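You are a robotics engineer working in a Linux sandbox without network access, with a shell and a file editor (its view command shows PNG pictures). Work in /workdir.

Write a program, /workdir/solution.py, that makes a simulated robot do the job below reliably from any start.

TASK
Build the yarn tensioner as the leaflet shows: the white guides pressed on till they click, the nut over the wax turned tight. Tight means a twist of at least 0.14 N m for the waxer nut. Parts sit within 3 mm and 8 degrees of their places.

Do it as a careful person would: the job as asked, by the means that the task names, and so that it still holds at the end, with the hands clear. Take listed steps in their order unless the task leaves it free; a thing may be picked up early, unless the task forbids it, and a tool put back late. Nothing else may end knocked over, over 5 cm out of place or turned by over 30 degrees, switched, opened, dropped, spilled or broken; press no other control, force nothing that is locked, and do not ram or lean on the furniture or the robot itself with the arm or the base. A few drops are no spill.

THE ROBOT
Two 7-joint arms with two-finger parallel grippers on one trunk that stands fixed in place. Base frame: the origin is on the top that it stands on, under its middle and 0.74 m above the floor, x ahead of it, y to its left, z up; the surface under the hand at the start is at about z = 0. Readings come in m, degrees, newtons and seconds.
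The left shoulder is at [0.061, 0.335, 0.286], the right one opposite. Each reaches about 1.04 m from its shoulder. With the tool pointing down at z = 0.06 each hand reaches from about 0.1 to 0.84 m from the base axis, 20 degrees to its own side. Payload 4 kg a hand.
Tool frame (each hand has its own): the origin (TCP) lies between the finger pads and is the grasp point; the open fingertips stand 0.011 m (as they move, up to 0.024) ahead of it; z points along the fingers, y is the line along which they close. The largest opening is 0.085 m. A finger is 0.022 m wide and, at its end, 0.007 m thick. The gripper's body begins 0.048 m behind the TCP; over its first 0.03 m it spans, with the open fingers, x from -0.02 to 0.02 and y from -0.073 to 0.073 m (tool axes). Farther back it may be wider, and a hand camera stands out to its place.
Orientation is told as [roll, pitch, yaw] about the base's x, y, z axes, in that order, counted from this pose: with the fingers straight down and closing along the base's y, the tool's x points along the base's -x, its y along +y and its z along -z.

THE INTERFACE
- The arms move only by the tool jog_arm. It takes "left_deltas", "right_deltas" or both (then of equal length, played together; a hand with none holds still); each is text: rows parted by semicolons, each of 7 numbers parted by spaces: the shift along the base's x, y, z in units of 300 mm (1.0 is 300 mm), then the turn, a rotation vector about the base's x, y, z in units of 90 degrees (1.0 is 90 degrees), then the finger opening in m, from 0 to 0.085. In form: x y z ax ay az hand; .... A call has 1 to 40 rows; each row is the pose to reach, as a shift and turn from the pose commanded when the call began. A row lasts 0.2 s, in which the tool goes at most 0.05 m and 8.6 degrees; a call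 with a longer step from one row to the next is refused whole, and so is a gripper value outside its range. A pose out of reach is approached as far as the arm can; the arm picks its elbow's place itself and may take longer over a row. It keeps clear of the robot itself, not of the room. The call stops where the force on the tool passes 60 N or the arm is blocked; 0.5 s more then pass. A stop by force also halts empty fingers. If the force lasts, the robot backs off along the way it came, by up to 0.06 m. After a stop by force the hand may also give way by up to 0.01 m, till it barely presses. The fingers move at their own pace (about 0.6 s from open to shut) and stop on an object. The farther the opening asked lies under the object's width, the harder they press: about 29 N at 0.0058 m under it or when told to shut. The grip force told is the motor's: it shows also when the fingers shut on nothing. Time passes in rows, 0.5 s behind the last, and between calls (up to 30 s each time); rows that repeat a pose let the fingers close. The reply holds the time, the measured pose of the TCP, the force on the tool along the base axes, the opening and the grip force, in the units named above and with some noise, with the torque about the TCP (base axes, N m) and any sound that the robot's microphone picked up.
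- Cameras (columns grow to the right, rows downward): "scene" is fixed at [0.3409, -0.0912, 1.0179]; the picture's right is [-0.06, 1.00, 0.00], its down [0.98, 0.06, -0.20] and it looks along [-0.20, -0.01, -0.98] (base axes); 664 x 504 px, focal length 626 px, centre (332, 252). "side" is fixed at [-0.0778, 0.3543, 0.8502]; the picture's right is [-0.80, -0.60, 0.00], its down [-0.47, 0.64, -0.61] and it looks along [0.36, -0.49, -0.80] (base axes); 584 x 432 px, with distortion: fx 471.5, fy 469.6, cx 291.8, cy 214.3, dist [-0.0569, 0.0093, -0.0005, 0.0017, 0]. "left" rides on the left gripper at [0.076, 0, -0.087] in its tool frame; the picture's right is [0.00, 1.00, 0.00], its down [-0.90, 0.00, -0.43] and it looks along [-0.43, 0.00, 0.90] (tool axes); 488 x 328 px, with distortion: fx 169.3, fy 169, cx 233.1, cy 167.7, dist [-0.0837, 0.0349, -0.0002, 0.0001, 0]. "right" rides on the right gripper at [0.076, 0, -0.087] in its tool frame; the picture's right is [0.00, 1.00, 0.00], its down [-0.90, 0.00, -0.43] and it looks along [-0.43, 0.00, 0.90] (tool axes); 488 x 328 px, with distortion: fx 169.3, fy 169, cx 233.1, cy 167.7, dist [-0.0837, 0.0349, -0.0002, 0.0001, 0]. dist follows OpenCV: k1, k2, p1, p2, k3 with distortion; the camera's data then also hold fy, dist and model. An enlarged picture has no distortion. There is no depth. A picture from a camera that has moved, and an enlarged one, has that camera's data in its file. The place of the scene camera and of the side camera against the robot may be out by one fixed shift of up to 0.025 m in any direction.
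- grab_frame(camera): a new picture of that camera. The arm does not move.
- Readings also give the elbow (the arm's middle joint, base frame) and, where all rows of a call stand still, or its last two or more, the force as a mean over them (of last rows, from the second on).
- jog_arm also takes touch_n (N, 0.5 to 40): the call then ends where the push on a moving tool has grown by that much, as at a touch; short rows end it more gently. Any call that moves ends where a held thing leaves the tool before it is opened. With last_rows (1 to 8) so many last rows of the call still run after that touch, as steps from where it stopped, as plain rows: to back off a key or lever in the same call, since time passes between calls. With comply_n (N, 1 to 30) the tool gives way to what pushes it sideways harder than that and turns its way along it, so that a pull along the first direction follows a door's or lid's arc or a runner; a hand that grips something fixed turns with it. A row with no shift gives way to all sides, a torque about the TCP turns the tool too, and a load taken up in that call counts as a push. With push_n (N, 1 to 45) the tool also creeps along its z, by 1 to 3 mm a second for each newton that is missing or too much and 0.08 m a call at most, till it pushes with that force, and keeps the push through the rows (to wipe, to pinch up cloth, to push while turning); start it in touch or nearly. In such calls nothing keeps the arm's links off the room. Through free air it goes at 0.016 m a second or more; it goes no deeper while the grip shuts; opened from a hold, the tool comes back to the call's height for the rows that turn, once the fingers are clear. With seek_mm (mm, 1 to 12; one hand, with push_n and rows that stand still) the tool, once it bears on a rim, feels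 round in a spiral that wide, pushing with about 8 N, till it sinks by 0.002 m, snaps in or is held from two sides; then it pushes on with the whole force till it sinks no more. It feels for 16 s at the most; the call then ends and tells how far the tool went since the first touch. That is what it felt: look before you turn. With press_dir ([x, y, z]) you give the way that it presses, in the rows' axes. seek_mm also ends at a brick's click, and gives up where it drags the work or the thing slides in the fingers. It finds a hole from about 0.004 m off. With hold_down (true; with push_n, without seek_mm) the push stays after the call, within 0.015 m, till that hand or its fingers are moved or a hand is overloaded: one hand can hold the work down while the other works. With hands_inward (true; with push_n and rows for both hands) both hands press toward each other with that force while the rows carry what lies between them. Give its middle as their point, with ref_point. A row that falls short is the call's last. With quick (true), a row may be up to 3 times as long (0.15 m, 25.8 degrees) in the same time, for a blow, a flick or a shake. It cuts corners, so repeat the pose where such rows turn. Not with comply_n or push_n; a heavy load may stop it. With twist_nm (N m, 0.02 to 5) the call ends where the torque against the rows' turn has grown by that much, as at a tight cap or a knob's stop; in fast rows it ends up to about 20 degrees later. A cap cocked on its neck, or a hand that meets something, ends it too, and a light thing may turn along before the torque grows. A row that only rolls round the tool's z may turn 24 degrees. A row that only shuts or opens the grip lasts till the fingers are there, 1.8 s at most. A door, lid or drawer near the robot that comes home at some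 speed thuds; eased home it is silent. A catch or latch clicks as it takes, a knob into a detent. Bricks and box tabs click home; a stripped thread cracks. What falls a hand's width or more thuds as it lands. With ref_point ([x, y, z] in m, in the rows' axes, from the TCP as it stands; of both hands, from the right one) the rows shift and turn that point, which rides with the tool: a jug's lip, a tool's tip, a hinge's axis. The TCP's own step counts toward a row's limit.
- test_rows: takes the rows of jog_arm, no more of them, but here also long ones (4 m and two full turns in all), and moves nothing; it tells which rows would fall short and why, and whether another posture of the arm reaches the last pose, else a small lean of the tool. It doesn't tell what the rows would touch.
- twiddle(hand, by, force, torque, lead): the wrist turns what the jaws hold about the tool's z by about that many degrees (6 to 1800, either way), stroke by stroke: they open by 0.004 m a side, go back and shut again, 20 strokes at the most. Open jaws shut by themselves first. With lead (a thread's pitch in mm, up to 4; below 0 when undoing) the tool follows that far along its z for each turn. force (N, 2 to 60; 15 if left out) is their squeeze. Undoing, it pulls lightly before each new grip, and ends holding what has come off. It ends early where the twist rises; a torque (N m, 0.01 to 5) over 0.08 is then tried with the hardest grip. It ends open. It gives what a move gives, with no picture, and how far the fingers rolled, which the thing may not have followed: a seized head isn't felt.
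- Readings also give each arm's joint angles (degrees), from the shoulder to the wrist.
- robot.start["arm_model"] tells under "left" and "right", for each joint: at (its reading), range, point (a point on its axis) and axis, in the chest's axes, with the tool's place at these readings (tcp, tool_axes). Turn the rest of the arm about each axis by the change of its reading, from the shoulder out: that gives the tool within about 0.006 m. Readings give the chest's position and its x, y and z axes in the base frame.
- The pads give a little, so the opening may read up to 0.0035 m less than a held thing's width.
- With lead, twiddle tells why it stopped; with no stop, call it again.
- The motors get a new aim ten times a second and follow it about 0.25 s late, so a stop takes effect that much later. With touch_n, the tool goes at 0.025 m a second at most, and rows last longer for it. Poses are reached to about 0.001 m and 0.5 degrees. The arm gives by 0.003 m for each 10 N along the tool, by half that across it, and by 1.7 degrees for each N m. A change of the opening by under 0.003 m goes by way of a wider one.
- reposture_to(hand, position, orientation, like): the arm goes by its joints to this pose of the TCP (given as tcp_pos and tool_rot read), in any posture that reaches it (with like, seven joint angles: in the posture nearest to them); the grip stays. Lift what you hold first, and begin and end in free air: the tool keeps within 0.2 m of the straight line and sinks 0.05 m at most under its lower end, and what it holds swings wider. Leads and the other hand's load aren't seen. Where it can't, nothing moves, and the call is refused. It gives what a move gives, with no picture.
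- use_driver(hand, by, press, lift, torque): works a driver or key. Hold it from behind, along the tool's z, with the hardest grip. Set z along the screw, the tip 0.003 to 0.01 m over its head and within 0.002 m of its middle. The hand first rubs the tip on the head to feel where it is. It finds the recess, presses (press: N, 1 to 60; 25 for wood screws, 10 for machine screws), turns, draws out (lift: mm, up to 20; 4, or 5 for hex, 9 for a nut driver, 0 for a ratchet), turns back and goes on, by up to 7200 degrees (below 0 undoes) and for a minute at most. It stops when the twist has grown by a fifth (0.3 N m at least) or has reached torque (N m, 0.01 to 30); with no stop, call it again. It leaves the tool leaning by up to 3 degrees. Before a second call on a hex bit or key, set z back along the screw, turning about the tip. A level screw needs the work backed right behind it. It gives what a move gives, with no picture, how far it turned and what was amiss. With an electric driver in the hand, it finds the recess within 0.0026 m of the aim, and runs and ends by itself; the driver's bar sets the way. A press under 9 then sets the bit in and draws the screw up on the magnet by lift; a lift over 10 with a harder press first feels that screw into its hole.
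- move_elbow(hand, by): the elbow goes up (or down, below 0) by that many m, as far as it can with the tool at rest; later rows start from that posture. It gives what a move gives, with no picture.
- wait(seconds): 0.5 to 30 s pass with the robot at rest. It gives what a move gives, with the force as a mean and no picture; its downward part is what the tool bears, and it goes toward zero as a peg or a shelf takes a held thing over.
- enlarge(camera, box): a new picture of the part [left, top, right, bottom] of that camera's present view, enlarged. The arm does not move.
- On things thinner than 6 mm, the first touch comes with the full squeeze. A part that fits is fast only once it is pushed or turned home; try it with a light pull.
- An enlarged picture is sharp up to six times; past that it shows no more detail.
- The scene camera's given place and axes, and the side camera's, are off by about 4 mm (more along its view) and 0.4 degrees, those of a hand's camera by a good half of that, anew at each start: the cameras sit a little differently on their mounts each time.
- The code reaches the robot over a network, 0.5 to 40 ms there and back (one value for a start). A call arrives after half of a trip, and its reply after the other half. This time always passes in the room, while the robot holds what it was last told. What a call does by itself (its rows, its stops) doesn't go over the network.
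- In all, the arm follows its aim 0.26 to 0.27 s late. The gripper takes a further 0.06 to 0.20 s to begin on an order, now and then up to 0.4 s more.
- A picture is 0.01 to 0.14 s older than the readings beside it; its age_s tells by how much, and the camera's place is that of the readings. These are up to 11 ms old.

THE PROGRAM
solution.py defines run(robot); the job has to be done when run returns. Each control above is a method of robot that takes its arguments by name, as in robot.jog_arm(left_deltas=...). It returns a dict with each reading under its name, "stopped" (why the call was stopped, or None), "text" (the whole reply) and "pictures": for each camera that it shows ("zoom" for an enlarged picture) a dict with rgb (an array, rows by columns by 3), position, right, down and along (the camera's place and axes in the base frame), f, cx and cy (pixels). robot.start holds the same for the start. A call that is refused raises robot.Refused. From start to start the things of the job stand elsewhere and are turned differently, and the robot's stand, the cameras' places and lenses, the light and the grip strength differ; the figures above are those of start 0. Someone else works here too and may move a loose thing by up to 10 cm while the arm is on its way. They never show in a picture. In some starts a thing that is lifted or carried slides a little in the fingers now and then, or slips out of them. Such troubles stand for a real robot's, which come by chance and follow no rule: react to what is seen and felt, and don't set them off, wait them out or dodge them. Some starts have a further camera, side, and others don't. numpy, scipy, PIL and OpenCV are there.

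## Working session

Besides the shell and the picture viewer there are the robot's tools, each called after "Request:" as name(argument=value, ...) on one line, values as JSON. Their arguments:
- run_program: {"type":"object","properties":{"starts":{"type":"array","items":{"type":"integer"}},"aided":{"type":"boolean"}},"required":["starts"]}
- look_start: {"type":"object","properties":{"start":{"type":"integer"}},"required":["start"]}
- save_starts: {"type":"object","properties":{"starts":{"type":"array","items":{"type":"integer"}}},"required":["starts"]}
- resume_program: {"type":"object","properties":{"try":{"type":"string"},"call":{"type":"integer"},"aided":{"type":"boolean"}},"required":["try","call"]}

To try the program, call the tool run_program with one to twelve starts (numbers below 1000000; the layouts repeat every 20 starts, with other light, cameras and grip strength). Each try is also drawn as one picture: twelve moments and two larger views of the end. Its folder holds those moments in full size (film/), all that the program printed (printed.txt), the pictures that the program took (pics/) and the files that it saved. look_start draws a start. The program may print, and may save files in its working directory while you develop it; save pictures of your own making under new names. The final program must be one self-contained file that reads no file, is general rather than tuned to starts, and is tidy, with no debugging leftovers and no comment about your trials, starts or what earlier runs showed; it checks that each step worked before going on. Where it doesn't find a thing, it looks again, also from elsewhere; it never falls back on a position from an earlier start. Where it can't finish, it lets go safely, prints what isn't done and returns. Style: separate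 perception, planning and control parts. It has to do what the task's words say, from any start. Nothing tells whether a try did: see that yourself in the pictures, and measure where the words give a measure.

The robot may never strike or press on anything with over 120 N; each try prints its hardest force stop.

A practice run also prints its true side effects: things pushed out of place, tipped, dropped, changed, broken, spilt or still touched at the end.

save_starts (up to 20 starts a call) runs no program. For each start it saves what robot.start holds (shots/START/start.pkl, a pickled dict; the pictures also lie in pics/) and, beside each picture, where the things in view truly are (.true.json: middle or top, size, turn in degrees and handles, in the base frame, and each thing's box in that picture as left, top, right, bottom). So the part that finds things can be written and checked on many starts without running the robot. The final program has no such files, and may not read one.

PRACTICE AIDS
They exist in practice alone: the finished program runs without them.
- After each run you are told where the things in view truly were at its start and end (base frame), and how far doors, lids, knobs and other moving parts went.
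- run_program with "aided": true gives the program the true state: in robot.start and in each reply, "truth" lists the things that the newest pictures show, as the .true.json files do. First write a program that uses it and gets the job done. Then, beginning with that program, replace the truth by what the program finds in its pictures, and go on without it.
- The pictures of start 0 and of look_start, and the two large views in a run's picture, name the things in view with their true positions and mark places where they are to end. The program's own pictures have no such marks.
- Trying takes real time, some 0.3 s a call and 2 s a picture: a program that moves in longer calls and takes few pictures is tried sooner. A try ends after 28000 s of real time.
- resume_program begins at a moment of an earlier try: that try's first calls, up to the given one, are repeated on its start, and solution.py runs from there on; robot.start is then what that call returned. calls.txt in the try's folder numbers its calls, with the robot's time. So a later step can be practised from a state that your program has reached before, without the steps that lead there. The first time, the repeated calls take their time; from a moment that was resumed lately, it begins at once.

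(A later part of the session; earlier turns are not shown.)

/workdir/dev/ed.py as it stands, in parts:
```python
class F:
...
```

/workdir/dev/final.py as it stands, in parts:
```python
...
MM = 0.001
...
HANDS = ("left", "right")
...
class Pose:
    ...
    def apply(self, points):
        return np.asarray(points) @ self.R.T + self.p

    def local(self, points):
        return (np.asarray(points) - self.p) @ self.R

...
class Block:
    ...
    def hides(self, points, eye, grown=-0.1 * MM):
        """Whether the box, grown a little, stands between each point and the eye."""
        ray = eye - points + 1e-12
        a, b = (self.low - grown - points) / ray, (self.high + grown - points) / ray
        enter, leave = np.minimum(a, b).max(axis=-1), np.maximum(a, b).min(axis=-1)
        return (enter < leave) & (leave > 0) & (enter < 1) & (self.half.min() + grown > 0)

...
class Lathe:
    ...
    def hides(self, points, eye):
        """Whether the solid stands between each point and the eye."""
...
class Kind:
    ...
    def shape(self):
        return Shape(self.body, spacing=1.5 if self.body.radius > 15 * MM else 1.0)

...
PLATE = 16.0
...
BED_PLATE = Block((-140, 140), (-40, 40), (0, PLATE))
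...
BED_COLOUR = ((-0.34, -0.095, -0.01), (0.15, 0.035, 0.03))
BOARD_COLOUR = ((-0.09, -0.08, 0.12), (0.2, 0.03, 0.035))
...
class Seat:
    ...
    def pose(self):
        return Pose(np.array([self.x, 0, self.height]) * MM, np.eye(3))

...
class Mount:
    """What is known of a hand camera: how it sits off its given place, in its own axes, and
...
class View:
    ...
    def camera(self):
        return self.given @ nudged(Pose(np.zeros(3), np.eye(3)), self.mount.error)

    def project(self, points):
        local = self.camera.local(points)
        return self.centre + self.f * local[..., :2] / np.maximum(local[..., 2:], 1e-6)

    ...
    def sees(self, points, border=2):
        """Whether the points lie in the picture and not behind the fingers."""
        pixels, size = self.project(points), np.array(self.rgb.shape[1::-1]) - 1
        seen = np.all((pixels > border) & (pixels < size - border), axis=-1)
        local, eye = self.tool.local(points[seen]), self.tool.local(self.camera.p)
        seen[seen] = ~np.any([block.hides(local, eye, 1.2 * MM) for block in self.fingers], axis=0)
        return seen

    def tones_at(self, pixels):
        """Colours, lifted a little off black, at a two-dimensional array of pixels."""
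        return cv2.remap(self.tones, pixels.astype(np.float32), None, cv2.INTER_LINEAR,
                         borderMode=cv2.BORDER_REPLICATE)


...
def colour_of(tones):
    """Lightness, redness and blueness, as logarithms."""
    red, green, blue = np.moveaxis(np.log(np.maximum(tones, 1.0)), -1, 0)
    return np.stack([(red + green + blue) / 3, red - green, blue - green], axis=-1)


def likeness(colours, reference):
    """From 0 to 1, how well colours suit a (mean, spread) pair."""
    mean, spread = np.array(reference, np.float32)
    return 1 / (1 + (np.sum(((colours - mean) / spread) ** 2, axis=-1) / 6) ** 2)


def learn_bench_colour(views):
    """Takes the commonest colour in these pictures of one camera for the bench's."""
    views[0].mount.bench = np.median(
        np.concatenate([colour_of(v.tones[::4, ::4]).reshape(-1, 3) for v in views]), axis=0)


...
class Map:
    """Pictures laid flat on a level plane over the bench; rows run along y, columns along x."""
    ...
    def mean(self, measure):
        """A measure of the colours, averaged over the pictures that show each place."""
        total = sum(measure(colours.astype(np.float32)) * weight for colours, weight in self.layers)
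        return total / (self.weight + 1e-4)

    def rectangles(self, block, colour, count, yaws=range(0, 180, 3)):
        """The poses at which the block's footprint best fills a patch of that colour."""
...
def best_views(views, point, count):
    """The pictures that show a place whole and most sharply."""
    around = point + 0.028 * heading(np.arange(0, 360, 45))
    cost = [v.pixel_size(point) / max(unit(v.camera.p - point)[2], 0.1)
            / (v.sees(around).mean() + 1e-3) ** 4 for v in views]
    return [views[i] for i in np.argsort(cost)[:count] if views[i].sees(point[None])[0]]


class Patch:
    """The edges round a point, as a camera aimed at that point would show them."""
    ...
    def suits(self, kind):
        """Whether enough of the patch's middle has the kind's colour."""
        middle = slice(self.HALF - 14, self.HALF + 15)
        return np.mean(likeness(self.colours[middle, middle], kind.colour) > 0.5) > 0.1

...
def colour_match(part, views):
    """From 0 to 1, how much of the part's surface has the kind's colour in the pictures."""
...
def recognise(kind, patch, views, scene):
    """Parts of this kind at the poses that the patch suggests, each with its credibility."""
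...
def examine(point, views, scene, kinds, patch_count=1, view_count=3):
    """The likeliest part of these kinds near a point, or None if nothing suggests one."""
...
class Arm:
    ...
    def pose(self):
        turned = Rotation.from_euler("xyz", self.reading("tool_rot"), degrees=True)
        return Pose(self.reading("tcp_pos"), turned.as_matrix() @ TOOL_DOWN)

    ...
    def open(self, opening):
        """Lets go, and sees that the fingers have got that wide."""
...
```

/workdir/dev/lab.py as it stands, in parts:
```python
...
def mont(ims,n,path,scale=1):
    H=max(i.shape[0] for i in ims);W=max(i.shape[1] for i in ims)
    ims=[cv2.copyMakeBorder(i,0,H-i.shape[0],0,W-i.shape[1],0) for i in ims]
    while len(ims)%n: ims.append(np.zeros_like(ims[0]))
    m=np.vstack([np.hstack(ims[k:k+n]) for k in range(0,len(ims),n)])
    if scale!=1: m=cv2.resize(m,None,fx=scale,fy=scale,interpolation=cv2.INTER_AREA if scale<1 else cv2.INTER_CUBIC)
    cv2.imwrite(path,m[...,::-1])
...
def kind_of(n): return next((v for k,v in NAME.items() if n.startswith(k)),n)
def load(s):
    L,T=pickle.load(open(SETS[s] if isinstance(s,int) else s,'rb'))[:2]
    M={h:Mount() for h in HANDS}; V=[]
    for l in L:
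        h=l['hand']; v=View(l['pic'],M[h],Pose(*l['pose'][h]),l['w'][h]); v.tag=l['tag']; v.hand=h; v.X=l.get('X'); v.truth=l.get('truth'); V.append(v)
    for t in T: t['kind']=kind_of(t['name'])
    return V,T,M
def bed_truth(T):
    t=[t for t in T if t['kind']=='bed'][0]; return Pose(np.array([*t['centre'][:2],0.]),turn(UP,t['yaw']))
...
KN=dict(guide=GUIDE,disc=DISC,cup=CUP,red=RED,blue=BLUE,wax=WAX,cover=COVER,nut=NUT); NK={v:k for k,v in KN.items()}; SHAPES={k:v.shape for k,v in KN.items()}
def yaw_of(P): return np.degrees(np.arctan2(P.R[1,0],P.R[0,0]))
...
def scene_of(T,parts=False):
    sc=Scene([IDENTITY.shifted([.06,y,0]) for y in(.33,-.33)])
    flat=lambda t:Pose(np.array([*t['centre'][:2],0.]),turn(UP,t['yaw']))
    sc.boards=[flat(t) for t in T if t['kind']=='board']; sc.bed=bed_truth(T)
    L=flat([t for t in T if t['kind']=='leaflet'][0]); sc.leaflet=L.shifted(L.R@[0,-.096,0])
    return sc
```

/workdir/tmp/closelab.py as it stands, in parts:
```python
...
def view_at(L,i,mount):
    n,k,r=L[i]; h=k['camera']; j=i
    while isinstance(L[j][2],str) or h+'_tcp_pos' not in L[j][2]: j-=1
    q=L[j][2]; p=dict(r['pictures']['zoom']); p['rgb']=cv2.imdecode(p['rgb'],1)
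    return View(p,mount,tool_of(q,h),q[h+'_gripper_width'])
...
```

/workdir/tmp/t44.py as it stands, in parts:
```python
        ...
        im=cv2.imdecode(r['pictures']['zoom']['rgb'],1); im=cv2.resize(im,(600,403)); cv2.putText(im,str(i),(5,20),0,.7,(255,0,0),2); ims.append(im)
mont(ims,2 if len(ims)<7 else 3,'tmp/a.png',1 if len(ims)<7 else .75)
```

```bash
cd /workdir; cat dev/f_control.py dev/z_dev.py dev/replay.py tmp/closelab.py dev/lab.py
```

```text
# ======================================================================================
# Control
# ======================================================================================

SQUEEZE = 8 * MM
GIVE = 0.3 * MM  # for each newton along the tool
FINE_STEP, SLOW_STEP = 1 * MM, 4 * MM


class Mishap(Exception):
    """A step went wrong in a way that another try may mend."""


class Astray(Mishap):
    """An arm did not get where it was sent."""


class Link:
    """The robot's calls; keeps the newest readings and counts the snaps that were heard."""

    def __init__(self, robot):
        self.robot, self.readings, self.snaps = robot, dict(robot.start), 0
        self.arms = {hand: Arm(self, hand) for hand in HANDS}

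    def call(self, name, **arguments):
        try:
            reply = getattr(self.robot, name)(**arguments)
        except self.robot.Refused as refusal:
            raise Mishap(f"{name} was refused: {refusal}") from refusal
        self.readings.update(reply)
        self.snaps += any(word in str(reply.get("heard", "")) for word in ("snap", "click"))
        if reply.get("stopped"):  # A stop makes both arms hold the poses that they are in.
            for arm in self.arms.values():
                arm.aim = arm.pose
        return reply


class Arm:
    """One arm with its gripper and camera.

    Rows count from the commanded pose, which the robot does not tell, so it is tracked as aim.
    load is the part between the fingers, with its pose in the tool frame. hindrances are the last
    few poses that the tool was sent to in vain."""

    def __init__(self, link, hand):
        self.link, self.hand, self.mount = link, hand, Mount()
        start = link.robot.start
        self.kinematics = Kinematics(start["arm_model"][hand], start["chest position"])
        self.aim, self.opening, self.load, self.dropped_at = self.pose, OPEN, None, None
        self.hindrances = deque(maxlen=4)
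        self.lens = start["pictures"][hand]
        self.camera = self.pose.inverse() @ camera_pose(self.lens)

    def reading(self, name):
        return np.array(self.link.readings[f"{self.hand}_{name}"])

    @property
    def pose(self):
        turned = Rotation.from_euler("xyz", self.reading("tool_rot"), degrees=True)
        return Pose(self.reading("tcp_pos"), turned.as_matrix() @ TOOL_DOWN)

    @property
    def width(self):
        return float(self.reading("gripper_width"))

    def follow(self, path, **guards):
        """Moves the tool through poses, one a row; tells whether it got to the end unstopped."""
        for first in range(0, len(path), 40):
            start, poses = self.aim, path[first:first + 40]
            rows = ";".join(" ".join(f"{value:.5f}" for value in (
                *twist_between(start, pose) / np.repeat([0.3, np.pi / 2], 3), self.opening))
                for pose in poses)
            reply = self.link.call("jog_arm", **{f"{self.hand}_deltas": rows}, **guards)
            stopped, short = reply["stopped"] or "", "out of reach" in reply["text"]
            self.aim = self.pose if stopped or short else poses[-1]
            if "on the row's line" in stopped:
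                self.aim = self._nearest([start] + poses)
            if self.load and ("left the tool" in stopped or self.width < self.load.span - 5.5 * MM):
                name, self.load, self.dropped_at = self.load.kind.name, None, self.pose.p
                raise Mishap(f"the {name} has left the {self.hand} fingers")
            if short:
                self.give_up(path)
            if stopped:
                return False
        return True

    def _nearest(self, path):
        """The pose on a path that the stopped tool has got to."""
        measured = self.pose
        return min((nudged(a, twist_between(a, b) * share) for a, b in zip(path, path[1:])
                    for share in np.linspace(0, 1, 17)),
                   key=lambda pose: np.linalg.norm(twist_between(pose, measured) * LEVER))

    def glide(self, goal, step=0.015, **guards):
        """Moves the tool in a straight line."""
        return self.follow(between(self.aim, goal, step), **guards)

    def travel(self, path):
        """Moves the tool through free air till it rests at the path's end."""
        arrived = self.follow(path + path[-1:])
        error = twist_between(self.aim, self.pose)
        if not arrived or np.linalg.norm(error * LEVER) > 12 * MM:
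            self.give_up(path)
        self.aim = nudged(self.aim, 0.1 * error)

    def give_up(self, path):
        """Notes where on a path the tool got no farther."""
        self.aim = self.pose
        gaps = [np.linalg.norm(twist_between(pose, self.aim) * LEVER) for pose in path]
        ahead = path[min(np.argmin(gaps) + 1, len(path) - 1)]
        self.hindrances.append(between(self.aim, ahead, 0.02)[0])
        raise Astray(f"the {self.hand} arm did not get where it was sent")

    def shift(self, goal, step=0.015):
        """Travels in a straight line."""
        self.travel(between(self.aim, goal, step) + [goal])

    def rise_to(self, height):
        """Goes straight up to a height, if it is lower, or as far as the arm reaches."""
        if self.aim.p[2] < height:
            with suppress(Astray):
                self.shift(above(height - self.aim.p[2])(self.aim))

    def reposture(self, goal):
        """Goes to a pose by the joints, into the posture that the planner reckons with."""
        turned = Rotation.from_matrix(goal.R @ TOOL_DOWN.T).as_euler("xyz", degrees=True)
        like = self.kinematics.inverse(goal.p, goal.R)[0]
        reply = self.link.call("reposture_to", hand=self.hand, position=goal.p.tolist(),
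                               orientation=turned.tolist(), like=like.tolist())
        self.aim = self.pose if reply["stopped"] else goal

    def posture_error(self):
        """How far the elbow (m) and the joints (degrees) are from the planner's posture."""
        planned = self.kinematics.inverse(self.aim.p, self.aim.R)
        elbow = self.kinematics.forward(planned)[0][0]
        return (np.linalg.norm(elbow - self.reading("elbow")),
                np.abs(planned[0] - self.reading("joint angles")).max())

    def raise_elbow(self):
        self.link.call("move_elbow", hand=self.hand, by=0.2)

    def open(self, opening):
        """Lets go, and sees that the fingers have got that wide."""
        self.opening, self.load = min(opening, OPEN), None
        for _ in range(3):
            self.follow([self.aim])
            if abs(self.width - self.opening) < 3 * MM:
                return
        raise Mishap(f"the {self.hand} fingers do not open")

    def close_on(self, load):
        """Grips a part (given in the tool frame), and sees that something that wide is there."""
        self.opening = load.span - SQUEEZE
        for _ in range(3):
            self.follow([self.aim])
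            if self.reading("grip_force") > 8 or self.width < self.opening + 2 * MM:
                break
        if not -3.8 * MM < self.width - load.span < 2.5 * MM:
            raise Mishap(f"the {self.hand} fingers did not get the {load.kind.name}")
        self.load = load

    def rest(self):
        """Lets a moment pass, for fresh readings."""
        self.link.call("wait", seconds=0.5)

    def ease(self):
        """Backs off upward till the tool no longer presses."""
        self.rest()
        self.glide(above(max(self.reading("mean force")[2], 0) * GIVE)(self.aim))

    def is_held_down(self):
        """Whether what the fingers hold withstands a light pull."""
        start = self.aim
        free = self.glide(above(5 * MM)(start), FINE_STEP / 2, touch_n=1.8)
        if not free:
            self.glide(start, FINE_STEP)
        return not free

    def twist(self, axis):
        """The clockwise torque that the tool was last read to exert about an upright axis."""
        return (self.reading("moment") + np.cross(self.pose.p - axis, self.reading("ft_force")))[2]

    def picture(self, box):
        """An enlarged picture of a box of the camera's view."""
        reply = self.link.call("enlarge", camera=self.hand, box=[int(round(edge)) for edge in box])
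        return View(reply["pictures"]["zoom"], self.mount, self.pose, self.width)

    def look(self, point, zoom):
        """An enlarged picture around a point."""
        x, y, z = (self.pose @ self.camera).local(point)
        size = np.array(self.lens["rgb"].shape[1::-1])
        middle = [self.lens["cx"], self.lens["cy"]] + self.lens["f"] * np.array([x, y]) / z
        half = size / zoom / 2
        middle = np.clip(middle, half, size - half)
        return self.picture([*(middle - half), *(middle + half)])


# ---- development wrapper ----
import pickle as _pk, time as _tm, traceback as _tb, builtins as _bi
np.set_printoptions(precision=2, suppress=True, linewidth=200)
_LOG = []; _F = [None]; _J = [None]; _DEPTH = [0]
def _say(*a):
    t = _J[0].link.readings['time_s'] if _J[0] else 0
    _bi.print(f"{t:6.1f} #{len(_LOG):<4d}" + ' ' * _DEPTH[0], *a, file=_F[0], flush=True)
def _s(x):
    if isinstance(x, Pose):
        return f"<{(x.p*1e3).round(1)} z{x.axis} x{np.degrees(np.arctan2(x.R[1,0],x.R[0,0])):.1f}>"
    if isinstance(x, Part): return f"{x.kind.name}{_s(x.pose)}c{x.credibility:.2f}"
    if isinstance(x, Fit): return f"fit{_s(x.pose)}s{x.score:.2f}"
    if isinstance(x, Transfer): return f"T({x.hand} p{angle_between(x.load.pose.inverse().axis,-UP):.0f}{' END' if x.load.endwise else ''} g{_s(x.grasp)} o{x.opening*1e3:.0f} goal{_s(x.goal)} c{x.cost:.1f})"
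    if isinstance(x, (Seat,)): return str(x)
    if isinstance(x, np.ndarray): return str((x*1e3).round(1))
    if isinstance(x, (list, tuple)) and len(x) and isinstance(x[0], Pose): return '[' + ' '.join(_s(y) for y in x[:2]) + ']'
    if isinstance(x, (bool, int, str, type(None))): return str(x)
    if isinstance(x, float): return f'{x:.4f}'
    return ''
def _wrap(owner, name, enter=False):
    f = owner[name] if isinstance(owner, dict) else getattr(owner, name)
    def g(*a, **k):
        if enter: _say('>', name, *[_s(x) for x in a]); _DEPTH[0] += 1
        t = _tm.process_time()
        try: r = f(*a, **k)
        except Mishap as e:
            _say('!', name, e); raise
        finally: _DEPTH[0] -= enter
        dt = _tm.process_time() - t
        if not enter or _s(r) not in ('', 'None'): _say('=', name, _s(r), f'({dt:.0f}s)' if dt > 3 else '')
        if name == 'find_parts': _say('  loose', *['\n              ' + _s(p) for p in a[1].loose], '\n   doubt', [_s(p) for p in r[:4]])
        if name == 'calibrate': _say('  mount', a[0].arm.mount.error * 1e3, np.sqrt(np.diag(np.linalg.inv(a[0].arm.mount.information))) * 1e3)
        return r
    if isinstance(owner, dict): owner[name] = g
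    else: setattr(owner, name, g)
for _n in 'find_leaflet find_boards find_bed find_parts fit_bed fit_again fit_held find_on_post plan_fitting plan_relay'.split(): _wrap(globals(), _n)
for _n in 'fill calibrate look_closely search search_bench pick lift set_down thread lower press_home screw_tight start_nut check recover inspect relay put_aside stroke'.split():
    if hasattr(Job, _n): _wrap(Job, _n, True)
for _n in 'twist is_held_down'.split(): _wrap(Arm, _n)
class _Hybrid:
    def __init__(s, robot):
        d, n = open('/workdir/tmp/resume.txt').read().split()
        s.start, log = _pk.load(open(f'/workdir/runs/{d}/calls.pkl', 'rb')); s._log = log[:int(n)]; s._r = robot; s.Refused = robot.Refused
    def __getattr__(s, name):
        if not s._log: return getattr(s._r, name)
        def call(**k):
            n, kk, r = s._log.pop(0)
            assert n == name, ('diverged', len(_LOG), n, name)
            if isinstance(r, str): raise s.Refused(r)
            r = dict(r); r['pictures'] = {c: {**p, 'rgb': cv2.imdecode(p['rgb'], 1)} for c, p in r['pictures'].items()}
            return r
        return call
class _Spy:
    def __init__(s, robot): s._r = robot; s.start = robot.start; s.Refused = robot.Refused
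    def __getattr__(s, name):
        def call(**k):
            try: r = getattr(s._r, name)(**k)
            except s.Refused as e:
                _LOG.append((name, k, str(e))); raise
            q = dict(r); q['pictures'] = {c: {**p, 'rgb': cv2.imencode('.png', p['rgb'])[1]} for c, p in r.get('pictures', {}).items()}
            _LOG.append((name, k, q))
            h = k.get('hand') or next((h for h in HANDS if h + '_deltas' in k), None)
            extra = {a: b for a, b in k.items() if a.endswith('_n') or a.endswith('_nm')}
            if h and (r.get('stopped') or r.get('heard') or extra or name == 'reposture_to' or 'short' in r['text']):
                _say('   .', name, extra, np.array(r[h + '_tcp_pos']) * 1e3, 'F', r[h + '_ft_force'], 'M', r[h + '_moment'], 'R', r[h + '_tool_rot'], r.get(h + '_mean force', ''), 'w', r[h + '_gripper_width'], r[h + '_grip_force'], (r.get('stopped') or '')[:110], r.get('heard') or '', r['text'][r['text'].find('short') - 60:][:200] if 'short' in r['text'] else '')
            elif r.get('heard'): _say('   . heard', r['heard'])
            return r
        return call
_init = Job.__init__
def _i(self, robot): _init(self, robot); _J[0] = self
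Job.__init__ = _i
_go = Job.go
def _g(self, goal):
    _go(self, goal); e = self.arm.posture_error()
    if e[1] > 40: _say('   posture', self.arm.hand, e, self.arm.reading('joint angles'), self.planner.joints([self.arm.aim]))
Job.go = _g
_STRESS = globals().get('_STRESS', 0)
_thread = Job.thread; _dropped = set()
def _t(self, seat):
    arm = self.arm
    rng = np.random.default_rng([int(self.link.robot.start['left_tcp_pos'][0] * 1e4), int(abs(self.link.robot.start['right_tcp_pos'][1]) * 1e4), STEPS.index(seat)])
    if seat not in _dropped and rng.random() < _STRESS:
        _dropped.add(seat)
        found = self.planner.fitting(seat, arm.load, SLACK)
        path = found and self.planner.route(arm.aim, above(seat.travel + SIGHTING)(found[0]), arm.width, arm.load)
        if path:
            k = int(rng.random() * len(path)); arm.follow(path[:k + 1])
            for _ in range(20):
                goal = Pose(arm.aim.p + UP * .01, turn(heading(rng.random() * 360), rng.uniform(0, 60)) @ arm.aim.R)
                way = between(arm.aim, goal, .02)
                if np.isfinite(self.planner.strain(way)).all() and self.planner.room_for(way, arm.width + .014, self.scene.obstacles(), arm.load).min() > .008:
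                    arm.follow(way); break
            _say('DROP', seat, _s(arm.aim))
            arm.open(arm.width + .014); arm.dropped_at = arm.pose.p
            raise Mishap('dropped on purpose')
    return _thread(self, seat)
if _STRESS:
    Job.thread = _t
    def _b(self):
        self.get_bearings(); bad = set()
        for seat in STEPS:
            if seat.x in bad: continue
            try: self.fill(seat)
            except Mishap as e: print('FAILED', e); bad.add(seat.x)
        _say('inspect', [str(s) for s in self.inspect()])
    Job.build = _b
_run = run
def run(robot, log='log.txt'):
    _F[0] = open(log, 'w'); t0 = _tm.time()
    if robot.start['time_s'] > 1: robot = _Hybrid(robot)
    try: _run(_Spy(robot))
    except Exception: _say(_tb.format_exc()); _bi.print(_tb.format_exc()[-300:])
    finally:
        _bi.print('built', len(_J[0].scene.built), 'real', round(_tm.time() - t0), 'cpu', round(_tm.process_time()))
        if log == 'log.txt': _pk.dump((robot.start, _LOG), open('calls.pkl', 'wb'))
"""python dev/replay.py RUNDIR [upto]: replays logged replies through the present code (or the run's own with OWN=1)"""
import sys,pickle,os,cv2,numpy as np
class Done(BaseException): pass
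class Fake:
    class Refused(Exception): pass
    def __init__(s,d,upto=10**9): s.start,s.log=pickle.load(open(d+'/calls.pkl','rb')); s.i=0; s.upto=upto
    def __getattr__(s,name):
        def call(**k):
            if s.i>=min(len(s.log),s.upto): raise Done('end')
            n,kk,r=s.log[s.i]
            if n!=name: raise Done(f'diverged at {s.i}: {name} vs {n}')
            s.i+=1
            if isinstance(r,str): raise s.Refused(r)
            r=dict(r); r['pictures']={c:{**p,'rgb':cv2.imdecode(p['rgb'],1)} for c,p in r['pictures'].items()}
            return r
        return call
def replay(d,upto=10**9,own=False,hook=None):
    G={}; exec(compile(open(d+'/solution.py' if own else '/workdir/solution.py').read(),'solution.py','exec'),G)
    if hook: hook(G)
    try: G['run'](Fake(d,upto),os.environ.get('RLOG','/workdir/tmp/replay.txt'))
    except Done as e: print(e)
    return G
if __name__=='__main__': replay(sys.argv[1],int(sys.argv[2]) if len(sys.argv)>2 else 10**9,bool(os.environ.get('OWN')))
exec(open('dev/lab.py').read())
BYNAME={k.name:k for k in KINDS}
def tool_of(r,h): return Pose(np.array(r[h+'_tcp_pos']),Rotation.from_euler('xyz',r[h+'_tool_rot'],degrees=True).as_matrix()@TOOL_DOWN)
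def view_at(L,i,mount):
    n,k,r=L[i]; h=k['camera']; j=i
    while isinstance(L[j][2],str) or h+'_tcp_pos' not in L[j][2]: j-=1
    q=L[j][2]; p=dict(r['pictures']['zoom']); p['rgb']=cv2.imdecode(p['rgb'],1)
    return View(p,mount,tool_of(q,h),q[h+'_gripper_width'])
def scene_from(d):
    P=lambda p:p and Pose(*p)
    return Scene([P(f) for f in d['feet']],P(d['leaflet']),P(d['bed']),[P(b) for b in d['boards']],[Part(BYNAME[n],P(p),c) for n,p,c in d['loose']],[STEPS[i] for i in d['built']])
def entries(pattern='tmp/close_*.pkl'):
    for f in sorted(glob.glob(pattern)):
        run=f.split('close_')[1][:-4]; st,L=pickle.load(open(f'runs/{run}/calls.pkl','rb'))
        for e in pickle.load(open(f,'rb')):
            m=Mount(error=e['err'],bench=e['bench'])
            yield run,e,[view_at(L,i,m) for i in range(*e['calls']) if L[i][0]=='enlarge'],scene_from(e['scene']),L,m
import sys, pickle, time, glob, os
for _f in os.environ.get('PARTS','a_geometry b_shapes b_parts d_view d_find').split():
    if os.path.exists(f'/workdir/dev/{_f}.py'): exec(compile(open(f'/workdir/dev/{_f}.py').read(),_f,'exec'))
np.set_printoptions(precision=2,suppress=True,linewidth=190)
def mont(ims,n,path,scale=1):
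    H=max(i.shape[0] for i in ims);W=max(i.shape[1] for i in ims)
    ims=[cv2.copyMakeBorder(i,0,H-i.shape[0],0,W-i.shape[1],0) for i in ims]
    while len(ims)%n: ims.append(np.zeros_like(ims[0]))
    m=np.vstack([np.hstack(ims[k:k+n]) for k in range(0,len(ims),n)])
    if scale!=1: m=cv2.resize(m,None,fx=scale,fy=scale,interpolation=cv2.INTER_AREA if scale<1 else cv2.INTER_CUBIC)
    cv2.imwrite(path,m[...,::-1])
SETS={int(p.split('start')[1].split('/')[0]):p for p in glob.glob('/workdir/runs/00[56]_start*/log.pkl')}
NAME={'steel':'disc','brass':'cup','red':'red','blue':'blue','wax roll':'wax','wax cover':'cover','porcelain':'guide','waxer nut':'nut','tensioner bed':'bed','tensioner leaflet':'leaflet','waxer parts':'board','disc board':'board'}
def kind_of(n): return next((v for k,v in NAME.items() if n.startswith(k)),n)
def load(s):
    L,T=pickle.load(open(SETS[s] if isinstance(s,int) else s,'rb'))[:2]
    M={h:Mount() for h in HANDS}; V=[]
    for l in L:
        h=l['hand']; v=View(l['pic'],M[h],Pose(*l['pose'][h]),l['w'][h]); v.tag=l['tag']; v.hand=h; v.X=l.get('X'); v.truth=l.get('truth'); V.append(v)
    for t in T: t['kind']=kind_of(t['name'])
    return V,T,M
def bed_truth(T):
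    t=[t for t in T if t['kind']=='bed'][0]; return Pose(np.array([*t['centre'][:2],0.]),turn(UP,t['yaw']))
def overlay(v,items,k=2,crop=None,gain=1.0):
    im=cv2.convertScaleAbs(cv2.resize(v.rgb,None,fx=k,fy=k,interpolation=cv2.INTER_CUBIC),alpha=gain)
    for shape,pose in items:
        P=pose.apply(shape.edges(pose.local(v.camera.p))[0]); P=P[v.sees(P)]
        for u in (v.project(P)+.5)*k-.5: cv2.circle(im,tuple(int(x*16) for x in u),12,(255,0,255),-1,cv2.LINE_AA,4)
    if crop is not None:
        X,r=crop; u=(v.project(X)+.5)*k; r=int(r/v.pixel_size(X)*k)
        im=cv2.getRectSubPix(im,(2*r,2*r),(float(u[0]),float(u[1])))
    return im
FLAT=lambda s=10,a=3: leeway((s,s,.01),(.01,.01,a))
KN=dict(guide=GUIDE,disc=DISC,cup=CUP,red=RED,blue=BLUE,wax=WAX,cover=COVER,nut=NUT); NK={v:k for k,v in KN.items()}; SHAPES={k:v.shape for k,v in KN.items()}
def yaw_of(P): return np.degrees(np.arctan2(P.R[1,0],P.R[0,0]))
def tilt_of(P): return angle_between(P.axis,UP)
def scene_of(T,parts=False):
    sc=Scene([IDENTITY.shifted([.06,y,0]) for y in(.33,-.33)])
    flat=lambda t:Pose(np.array([*t['centre'][:2],0.]),turn(UP,t['yaw']))
    sc.boards=[flat(t) for t in T if t['kind']=='board']; sc.bed=bed_truth(T)
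    L=flat([t for t in T if t['kind']=='leaflet'][0]); sc.leaflet=L.shifted(L.R@[0,-.096,0])
    return sc
```

```bash
cd /workdir; cat runs/014_start118/log.txt | cut -c1-220 | head -40; cat > tmp/t60.py <<'E'
exec(open('tmp/closelab.py').read())
run=sys.argv[1]
st,L=pickle.load(open(f'runs/{run}/calls.pkl','rb'))
M={h:Mount() for h in HANDS}
idx=[i for i,(n,k,r) in enumerate(L) if n=='enlarge']
V=[]
for i in idx[2:26]:
    V.append(view_at(L,i,M[L[i][1]['camera']]))
for h in HANDS: learn_bench_colour([v for v in V if v.mount is M[h]]); print(h,M[h].bench)
T=st['truth'] if 'truth' in st else None
for t in T: t['kind']=kind_of(t['name'])
bed=bed_truth(T); print(bed.p,yaw_of(bed))
m=Map(V,PLATE*MM)
pts=bed.apply(np.array([[x,y,0.016] for x in np.linspace(-.13,.13,27) for y in (-.02,0.02,.03)]))
cells=np.round((pts[:,:2]-m.CORNER)/m.CELL).astype(int)
for (c,w),v in zip(m.layers,V):
    ok=w[cells[:,1],cells[:,0]]>1e-3
    if ok.sum()>10: print('L' if v.mount is M['left'] else 'R',ok.sum(),np.median(c[cells[:,1],cells[:,0]][ok].astype(float),axis=0).round(3), v.camera.p.round(2))
np.set_printoptions(precision=3)
r=m.rectangles(BED_PLATE,BED_COLOUR,2); print([(p.p,yaw_of(p)) for p in r])
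like=m.mean(lambda c:likeness(c,BED_COLOUR))
col=np.dstack([m.mean(lambda c:c[...,i]) for i in range(3)])
im=np.clip(128+col*[200,800,800],0,255).astype(np.uint8)
mont([np.repeat((like*255).astype(np.uint8)[...,None],3,2),im],2,'tmp/a.png')
E
OMP_NUM_THREADS=1 python tmp/t60.py 014_start118
```

```text
   0.0 #3       . reposture_to {} [260.3 329.7 340.4] F [0.5, -0.5, -1.2] M [0.01, -0.02, -0.05] R [-0.2, -0.1, 179.9]  w 0.0851 0.0   
   8.2 #4       . reposture_to {} [ 259.7 -329.5  339.7] F [0.0, -0.5, -0.5] M [0.01, 0.01, 0.02] R [-0.2, 0.1, 180.0]  w 0.0849 0.0   
  27.7 #22   = find_leaflet <[542.  42.   0.] z[0. 0. 1.] x-90.0> (6s)
  52.3 #43   = find_boards [<[ 366.3 -252.4    0.1] z[ 0. -0.  1.] x90.6> <[337.2 355.2  -0. ] z[ 0. -0.  1.] x97.9>] 
  52.3 #43   = find_bed None (3s)
  52.3 #43   > search_bench 
 127.6 #79    = find_boards [<[ 366.3 -251.7   -0.1] z[0. 0. 1.] x90.3> <[335.7 355.2   0.1] z[-0.    0.01  1.  ] x97.9>] 
 127.6 #79    = find_bed None 
 127.6 #79    ! search_bench the bed is not to be seen
left [ 5.08  0.04 -0.05]
right [ 4.87 -0.04 -0.04]
[ 0.38 -0.03  0.  ] 31.999999999999993
L 22 [-0.32 -0.18 -0.04] [0.35 0.12 0.3 ]
L 62 [-0.47 -0.17 -0.03] [0.31 0.13 0.34]
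L 76 [-0.34 -0.16 -0.02] [0.45 0.13 0.34]
R 22 [-0.22 -0.15 -0.01] [ 0.35 -0.13  0.3 ]
R 62 [-0.32 -0.15 -0.02] [ 0.32 -0.12  0.34]
R 17 [-0.4  -0.12 -0.  ] [ 0.32 -0.12  0.34]
R 76 [-0.31 -0.14 -0.01] [ 0.46 -0.12  0.34]
R 18 [-0.24 -0.14 -0.  ] [ 0.46 -0.12  0.34]
L 52 [-0.48 -0.17 -0.03] [0.43 0.4  0.36]
R 52 [-0.27 -0.14 -0.  ] [ 0.43 -0.32  0.35]
R 60 [-0.27 -0.15 -0.02] [ 0.32 -0.32  0.34]
R 21 [-0.17 -0.15 -0.01] [ 0.35 -0.32  0.3 ]
[(array([0.529, 0.757, 0.   ]), np.float64(0.0)), (array([0.205, 0.753, 0.   ]), np.float64(0.0))]
```

View /workdir/tmp/a.png

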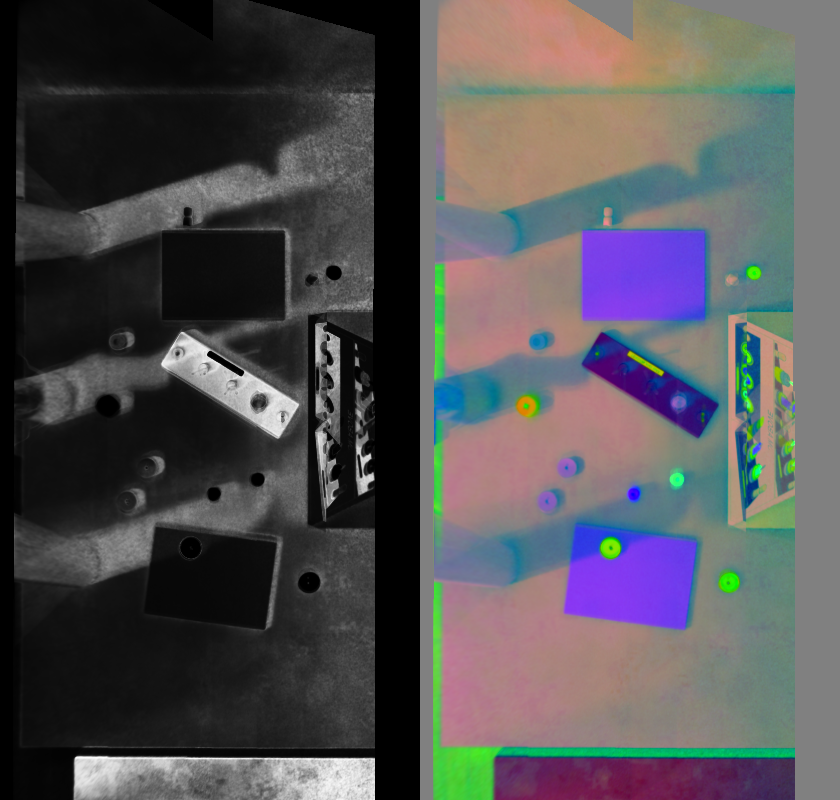

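```bash
cd /workdir; ls shots | head -30; ls shots/0 2>/dev/null; cat > tmp/t61.py <<'E'
exec(open('tmp/closelab.py').read())
import json
def survey(run):
    st,L=pickle.load(open(f'runs/{run}/calls.pkl','rb'))
    M={h:Mount() for h in HANDS}
    idx=[i for i,(n,k,r) in enumerate(L) if n=='enlarge']
    V=[view_at(L,i,M[L[i][1]['camera']]) for i in idx[2:26] if L[i][1]['box'][3]==183]
    for h in HANDS: learn_bench_colour([v for v in V if v.mount is M[h]])
    return V,M
def truth(s):
    T={}
    for f in glob.glob(f'shots/{s%20}/pics/*.true.json')+glob.glob(f'shots/{s%20}/*.true.json'):
        d=json.load(open(f))
        for t in (d if isinstance(d,list) else d.get('things',d.get('truth'))): T[t['name']]=t
    T=list(T.values())
    for t in T: t['kind']=kind_of(t['name'])
    return T
if __name__=='__main__':
  np.set_printoptions(precision=3)
  for d in sorted(glob.glob('runs/01[134]_*')):
    run=d[5:]; s=int(run.split('start')[1])
    V,M=survey(run); T=truth(s); bed=bed_truth(T)
    m=Map(V,PLATE*MM)
    pts=bed.apply(np.array([[x,y,0.016] for x in np.linspace(-.13,.13,27) for y in (-.02,0.02,.03)]))
    cells=np.round((pts[:,:2]-m.CORNER)/m.CELL).astype(int)
    col=np.dstack([m.mean(lambda c:c[...,i]) for i in range(3)])
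    print(run,len(V),np.median(col[cells[:,1],cells[:,0]],axis=0),M['left'].bench,M['right'].bench,flush=True)
E
OMP_NUM_THREADS=1 python tmp/t61.py
```

```text
0
1
10
11
12
13
14
15
16
17
18
19
2
3
4
5
6
7
8
9
pics
start.pkl
011_start20 24 [-0.3   -0.098 -0.011] [ 4.972  0.019 -0.085] [ 4.959  0.013 -0.1  ]
011_start22 24 [-0.31  -0.088 -0.006] [ 4.883 -0.007 -0.049] [ 4.779  0.    -0.066]
011_start26 24 [-0.318 -0.096 -0.002] [ 4.9    0.017 -0.067] [ 4.87   0.026 -0.086]
011_start27 24 [-0.369 -0.104 -0.025] [ 5.031 -0.013 -0.03 ] [ 4.969 -0.014 -0.02 ]
011_start29 24 [-0.234 -0.085 -0.01 ] [ 4.961  0.025 -0.088] [ 4.887  0.038 -0.08 ]
011_start30 24 [-0.218 -0.077 -0.005] [ 4.911  0.016 -0.059] [ 4.84   0.01  -0.084]
011_start31 24 [-0.239 -0.083 -0.005] [ 4.938  0.037 -0.116] [ 4.838  0.035 -0.122]
011_start33 18 [-0.353 -0.08  -0.017] [ 4.754  0.024 -0.119] [ 4.796  0.026 -0.081]
011_start35 24 [-0.283 -0.09  -0.006] [ 4.936  0.    -0.062] [ 4.887  0.029 -0.085]
011_start36 24 [-0.226 -0.082 -0.   ] [ 4.867  0.06  -0.112] [ 4.748  0.033 -0.092]
011_start37 24 [-0.268 -0.088 -0.002] [ 4.888  0.034 -0.074] [ 4.838  0.008 -0.063]
011_start38 24 [-0.227 -0.081 -0.006] [ 4.795  0.008 -0.061] [ 4.754 -0.001 -0.073]
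013_start41 24 [-0.215 -0.09  -0.005] [ 5.128  0.005 -0.097] [ 4.981  0.07  -0.126]
013_start43 24 [-0.232 -0.082 -0.014] [ 4.797 -0.011 -0.012] [ 4.8    0.002 -0.082]
013_start44 24 [-0.238 -0.088 -0.001] [ 4.848  0.059 -0.117] [ 4.854  0.034 -0.126]
013_start45 24 [-0.254 -0.093 -0.019] [ 4.931  0.004 -0.062] [ 4.813  0.022 -0.075]
013_start48 24 [-0.266 -0.087 -0.004] [ 4.99   0.001 -0.069] [ 4.715 -0.036 -0.041]
013_start50 24 [-0.212 -0.079  0.001] [ 4.97   0.004 -0.055] [ 4.937 -0.012 -0.05 ]
013_start52 24 [-0.277 -0.092 -0.002] [ 4.788  0.021 -0.08 ] [ 4.728 -0.017 -0.05 ]
013_start53 24 [-0.324 -0.101 -0.024] [ 4.952  0.053 -0.109] [ 4.916  0.    -0.05 ]
013_start54 24 [-0.359 -0.102 -0.008] [ 4.957  0.051 -0.092] [ 4.922  0.015 -0.092]
013_start55 24 [-0.339 -0.096 -0.   ] [ 4.95  -0.066 -0.065] [ 4.752  0.032 -0.11 ]
013_start56 24 [-0.265 -0.09   0.002] [ 4.847  0.031 -0.103] [ 4.778 -0.023 -0.078]
013_start59 24 [-0.304 -0.086 -0.009] [ 4.824 -0.01  -0.028] [ 4.809  0.021 -0.048]
014_start100 24 [-0.295 -0.086  0.002] [ 4.687 -0.024 -0.058] [ 4.688  0.014 -0.096]
014_start101 24 [-0.272 -0.086 -0.012] [ 4.787  0.007 -0.066] [ 4.665  0.021 -0.065]
014_start102 24 [-0.335 -0.103 -0.006] [ 5.061  0.024 -0.088] [ 4.943  0.035 -0.091]
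014_start103 24 [-0.323 -0.124  0.004] [ 4.988 -0.005 -0.094] [ 5.107 -0.017 -0.086]
014_start106 24 [-0.315 -0.096 -0.004] [ 4.921  0.047 -0.09 ] [ 4.859  0.004 -0.071]
014_start107 24 [-0.367 -0.098 -0.011] [ 5.123  0.01  -0.097] [ 4.934 -0.045 -0.051]
014_start109 24 [-0.235 -0.089 -0.003] [ 4.983  0.017 -0.068] [ 4.845  0.041 -0.079]
014_start110 24 [-0.222 -0.074 -0.007] [ 4.913  0.028 -0.11 ] [ 4.79   0.021 -0.112]
014_start111 24 [-0.254 -0.085 -0.008] [ 4.857 -0.021 -0.054] [ 4.842  0.011 -0.083]
014_start113 24 [-0.35  -0.102 -0.   ] [ 4.94   0.013 -0.078] [ 4.719  0.087 -0.123]
014_start117 24 [-0.297 -0.085 -0.001] [ 4.876  0.013 -0.076] [ 4.831  0.013 -0.071]
014_start118 24 [-0.364 -0.148 -0.018] [ 5.083  0.042 -0.051] [ 4.874 -0.044 -0.043]
```

```bash
cd /workdir; cat > tmp/t62.py <<'E'
__name__='x'
exec(open('tmp/t61.py').read())
np.set_printoptions(precision=2)
for run in sys.argv[1:]:
    s=int(run.split('start')[1])
    V,M=survey(run); T=truth(s); sc=scene_of(T)
    print(run)
    for t in T:
        if t['kind'] in KN:
            k=KN[t['kind']]; p=np.array(t['centre'])
            vs=best_views(V,p,3)
            part=examine(p,V,sc,[k])
            if not part: print('   ',t['kind'],'none'); continue
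            cs=[]
            for view in vs:
                skin=k.skin[::3][~k.shape.hides(k.skin[::3],part.pose.local(view.camera.p))]
                pts=part.pose.apply(.85*skin); pts=pts[view.sees(pts)]
                if len(pts): cs.append(np.median((colour_of(view.tones_at(view.project(pts)[None]))-view.mount.bench)[0],axis=0))
            print('   ',t['kind'].ljust(6),np.mean(cs,axis=0),np.array(k.colour[0]),'z',(np.mean(cs,axis=0)-k.colour[0])/k.colour[1],'cm %.2f cred %.2f'%(colour_match(part,vs),part.credibility),'err',np.linalg.norm(part.pose.p-p).round(4))
E
OMP_NUM_THREADS=1 python tmp/t62.py 014_start118 014_start103 011_start38
```

```text
014_start118
    disc   [ 0.05 -0.04  0.08] [0.23 0.   0.04] z [-0.65 -1.29  0.8 ] cm 0.69 cred 0.56 err 0.0022
    cup    [ 0.02  0.12 -0.43] [-0.1   0.17 -0.37] z [ 0.33 -0.95 -0.59] cm 0.80 cred 0.59 err 0.0026
    red    [-0.41  0.5   0.01] [-0.12  0.55 -0.01] z [-1.6  -0.45  0.46] cm 0.56 cred 0.59 err 0.0023
    blue   [-0.41 -0.18  0.37] [-0.1  -0.15  0.35] z [-1.74 -0.65  0.35] cm 0.49 cred 0.49 err 0.0022
    wax    [ 0.1   0.05 -0.28] [ 0.25  0.1  -0.37] z [-0.76 -1.99  1.49] cm 0.22 cred 0.49 err 0.0029
    cover  [-0.52 -0.01  0.06] [-0.48  0.01  0.05] z [-0.24 -0.6   0.39] cm 0.81 cred 0.78 err 0.0028
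    guide  [ 0.24  0.02 -0.01] [ 0.36  0.02 -0.01] z [-0.71 -0.05  0.11] cm 0.90 cred 0.69 err 0.0016
    nut    [-0.44  0.15 -0.33] [-0.1   0.17 -0.37] z [-0.98 -0.47  0.41] cm 0.85 cred 0.72 err 0.0018
014_start103
    disc   [ 0.21 -0.04  0.09] [0.23 0.   0.04] z [-0.09 -1.39  1.16] cm 0.62 cred 0.53 err 0.0052
    cup    [-0.28  0.15 -0.36] [-0.1   0.17 -0.37] z [-0.53 -0.34  0.05] cm 0.85 cred 0.69 err 0.0058
    red    [-0.36  0.59 -0.01] [-0.12  0.55 -0.01] z [-1.32  0.35  0.09] cm 0.66 cred 0.55 err 0.0051
    blue   [-0.4  -0.2   0.41] [-0.1  -0.15  0.35] z [-1.67 -1.17  0.86] cm 0.49 cred 0.58 err 0.004
    wax none
    cover  [-0.57  0.    0.07] [-0.48  0.01  0.05] z [-0.62 -0.23  0.63] cm 0.71 cred 0.64 err 0.0052
    guide  [ 0.3   0.02 -0.  ] [ 0.36  0.02 -0.01] z [-0.33 -0.01  0.32] cm 0.61 cred 0.37 err 0.0049
    nut    [-0.36  0.15 -0.31] [-0.1   0.17 -0.37] z [-0.73 -0.45  0.59] cm 0.90 cred 0.73 err 0.0051
011_start38
    disc   [0.15 0.   0.04] [0.23 0.   0.04] z [-0.31  0.15 -0.04] cm 0.88 cred 0.72 err 0.0047
    cup    [ 0.34  0.15 -0.45] [-0.1   0.17 -0.37] z [ 1.27 -0.47 -0.69] cm 0.72 cred 0.65 err 0.0012
    red    [-0.33  0.39  0.  ] [-0.12  0.55 -0.01] z [-1.15 -1.37  0.31] cm 0.54 cred 0.59 err 0.0015
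    blue   [-0.32 -0.13  0.32] [-0.1  -0.15  0.35] z [-1.21  0.58 -0.36] cm 0.67 cred 0.64 err 0.0014
    wax    [ 0.04  0.1  -0.34] [ 0.25  0.1  -0.37] z [-1.06  0.17  0.54] cm 0.62 cred 0.71 err 0.0012
    cover  [-0.46  0.01  0.05] [-0.48  0.01  0.05] z [ 0.1  -0.09 -0.08] cm 0.96 cred 0.79 err 0.0012
    guide  [ 0.2   0.02 -0.01] [ 0.36  0.02 -0.01] z [-0.95 -0.01  0.13] cm 0.76 cred 0.51 err 0.0027
    nut    [-0.25  0.16 -0.3 ] [-0.1   0.17 -0.37] z [-0.44 -0.15  0.62] cm 0.90 cred 0.71 err 0.0021
```

```bash
cd /workdir; cat > tmp/t63.py <<'E'
__name__='x'
exec(open('tmp/t61.py').read())
out=[]
for d in sorted(glob.glob('runs/01[134]_*'))[int(sys.argv[1])::2]:
    run=d[5:]; s=int(run.split('start')[1])
    V,M=survey(run); T=truth(s); sc=scene_of(T)
    for t in T:
        if t['kind'] in KN:
            k=KN[t['kind']]; p=np.array(t['centre'])
            vs=best_views(V,p,3)
            if not vs: continue
            pt=[Patch(v,p) for v in vs]
            part=max(recognise(k,pt[0],vs,sc),key=lambda q:q.credibility,default=None)
            if not part: print(run,t['kind'],'none'); continue
            cs=[]
            for view in vs:
                skin=k.skin[::3][~k.shape.hides(k.skin[::3],part.pose.local(view.camera.p))]
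                pts=part.pose.apply(.85*skin); pts=pts[view.sees(pts)]
                if len(pts): cs.append((colour_of(view.tones_at(view.project(pts)[None]))-view.mount.bench)[0])
            out.append((run,t['kind'],cs,any(q.suits(k) for q in pt),part.credibility,np.linalg.norm(part.pose.p-p),p))
    m=Map(V,9*MM); col=np.dstack([m.mean(lambda c:c[...,i]) for i in range(3)])
    for b in sc.boards:
        pts=b.apply(np.array([[x,y,0.009] for x in np.linspace(-.08,.08,9) for y in np.linspace(-.11,.11,9)]))
        cells=np.round((pts[:,:2]-m.CORNER)/m.CELL).astype(int)
        out.append((run,'board',[col[cells[:,1],cells[:,0]]],True,1,0,b.p))
pickle.dump(out,open(f'tmp/col{sys.argv[1]}.pkl','wb'))
E
export OMP_NUM_THREADS=1; (python tmp/t63.py 0 & python tmp/t63.py 1; wait); cat > tmp/t64.py <<'E'
exec(open('dev/lab.py').read())
O=pickle.load(open('tmp/col0.pkl','rb'))+pickle.load(open('tmp/col1.pkl','rb'))
np.set_printoptions(precision=3)
for n in list(KN)+['board']:
    R=[o for o in O if o[1]==n and o[5]<.012]; ref=KN[n].colour if n in KN else BOARD_COLOUR
    med=np.array([np.median(np.concatenate(o[2]),axis=0) for o in R]); allc=np.concatenate([c[::7] for o in R for c in o[2]])
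    cm=np.array([np.mean([likeness(c,ref).mean() for c in o[2]]) for o in R])
    print(n,len(R),'of',sum(o[1]==n for o in O),ref,'\n   med',med.mean(0),'sd',med.std(0),'min',med.min(0),'max',med.max(0),'pix sd',allc.std(0),'\n   cm',np.sort(cm)[[0,1,2,len(cm)//2]],'unsuited',[(o[0],o[6].round(2)) for o in R if not o[3]])
E
python tmp/t64.py
```

```text
guide 34 of 36 ((0.36, 0.02, -0.01), (0.17, 0.03, 0.03)) 
   med [ 0.29   0.021 -0.007] sd [0.129 0.008 0.012] min [-0.025  0.008 -0.037] max [0.473 0.052 0.016] pix sd [0.269 0.013 0.022] 
   cm [0.575 0.59  0.608 0.789] unsuited []
disc 36 of 36 ((0.23, 0.0, 0.04), (0.27, 0.03, 0.045)) 
   med [0.233 0.004 0.038] sd [0.13  0.012 0.016] min [ 0.043 -0.041  0.01 ] max [0.538 0.021 0.092] pix sd [0.347 0.014 0.019] 
   cm [0.619 0.686 0.816 0.873] unsuited []
cup 36 of 36 ((-0.1, 0.17, -0.37), (0.35, 0.05, 0.11)) 
   med [-0.181  0.164 -0.354] sd [0.232 0.03  0.062] min [-0.548  0.038 -0.448] max [ 0.509  0.202 -0.223] pix sd [0.296 0.046 0.119] 
   cm [0.317 0.578 0.714 0.848] unsuited []
red 36 of 36 ((-0.12, 0.55, -0.01), (0.18, 0.12, 0.04)) 
   med [-0.301  0.489  0.005] sd [0.071 0.06  0.011] min [-0.43   0.376 -0.02 ] max [-0.121  0.64   0.024] pix sd [0.25  0.132 0.022] 
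   cm [0.455 0.509 0.54  0.662] unsuited []
blue 36 of 36 ((-0.1, -0.15, 0.35), (0.18, 0.04, 0.07)) 
   med [-0.317 -0.137  0.333] sd [0.067 0.019 0.028] min [-0.519 -0.194  0.251] max [-0.173 -0.09   0.406] pix sd [0.24  0.042 0.071] 
   cm [0.471 0.485 0.486 0.646] unsuited []
wax 36 of 36 ((0.25, 0.1, -0.37), (0.2, 0.025, 0.06)) 
   med [ 0.174  0.094 -0.337] sd [0.125 0.016 0.021] min [-0.265  0.031 -0.384] max [ 0.367  0.133 -0.283] pix sd [0.36  0.026 0.082] 
   cm [0.219 0.29  0.463 0.692] unsuited [('014_start103', array([ 0.18, -0.16,  0.01]))]
cover 36 of 36 ((-0.48, 0.01, 0.05), (0.15, 0.025, 0.03)) 
   med [-0.507  0.     0.053] sd [0.075 0.007 0.013] min [-0.695 -0.015  0.025] max [-0.374  0.012  0.084] pix sd [0.173 0.015 0.021] 
   cm [0.681 0.688 0.697 0.847] unsuited []
nut 36 of 36 ((-0.1, 0.17, -0.37), (0.35, 0.05, 0.11)) 
   med [-0.203  0.166 -0.34 ] sd [0.13  0.019 0.06 ] min [-0.462  0.092 -0.452] max [ 0.165  0.195 -0.214] pix sd [0.323 0.047 0.114] 
   cm [0.511 0.663 0.711 0.855] unsuited []
board 71 of 71 ((-0.09, -0.08, 0.12), (0.2, 0.03, 0.035)) 
   med [-0.091 -0.075  0.123] sd [0.04  0.005 0.008] min [-0.235 -0.087  0.089] max [ 0.053 -0.052  0.143] pix sd [0.078 0.024 0.054] 
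   cm [0.798 0.898 0.902 0.966] unsuited []
```

```bash
cd /workdir; cat dev/ed.py; cp -r dev tmp/dev_bak5; python - <<'E'
import sys; sys.path.insert(0,'dev')
from ed import F
f=F('dev/b_parts.py')
E
grep -n "rectangles\|on_bench" dev/*.py | grep -v final.py
```

```text
class F:
    def __init__(s,f): s.f='/workdir/dev/'+f; s.s=open(s.f).read()
    def sub(s,a,b):
        assert s.s.count(a)==1,(s.s.count(a),a); s.s=s.s.replace(a,b); s.save(); return s
    def between(s,a,b,new):
        assert s.s.count(a)==1,(s.s.count(a),a)
        i=s.s.index(a); j=s.s.index(b,i) if b else len(s.s); s.s=s.s[:i]+new+s.s[j:]; s.save(); return s
    def save(s): open(s.f,'w').write(s.s)
dev/b_parts.py:230:    def on_bench(self, point):
dev/d_find.py:66:    def rectangles(self, block, colour, count, yaws=range(0, 180, 3)):
dev/d_find.py:283:        if scene.on_bench(spot) and clearance(taken, spot[None, None] + UP * 7 * MM)[0] > 0:
dev/d_find.py:324:             for hem in Map(views, 0.0).rectangles(LEAFLET_HEM, PAPER_COLOUR, 5, range(-110, -69))
dev/d_find.py:333:            for pose in Map(views, 9 * MM).rectangles(BOARD, BOARD_COLOUR, 2)]
dev/d_find.py:340:            for pose in Map(views, PLATE * MM).rectangles(BED_PLATE, BED_COLOUR, 2)Traceback (most recent call last):
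  File "<stdin>", line 3, in <module>
  File "/workdir/dev/ed.py", line 2, in __init__
    def __init__(s,f): s.f='/workdir/dev/'+f; s.s=open(s.f).read()
                                                  ~~~~^^^^^
FileNotFoundError: [Errno 2] No such file or directory: '/workdir/dev/dev/b_parts.py'
```

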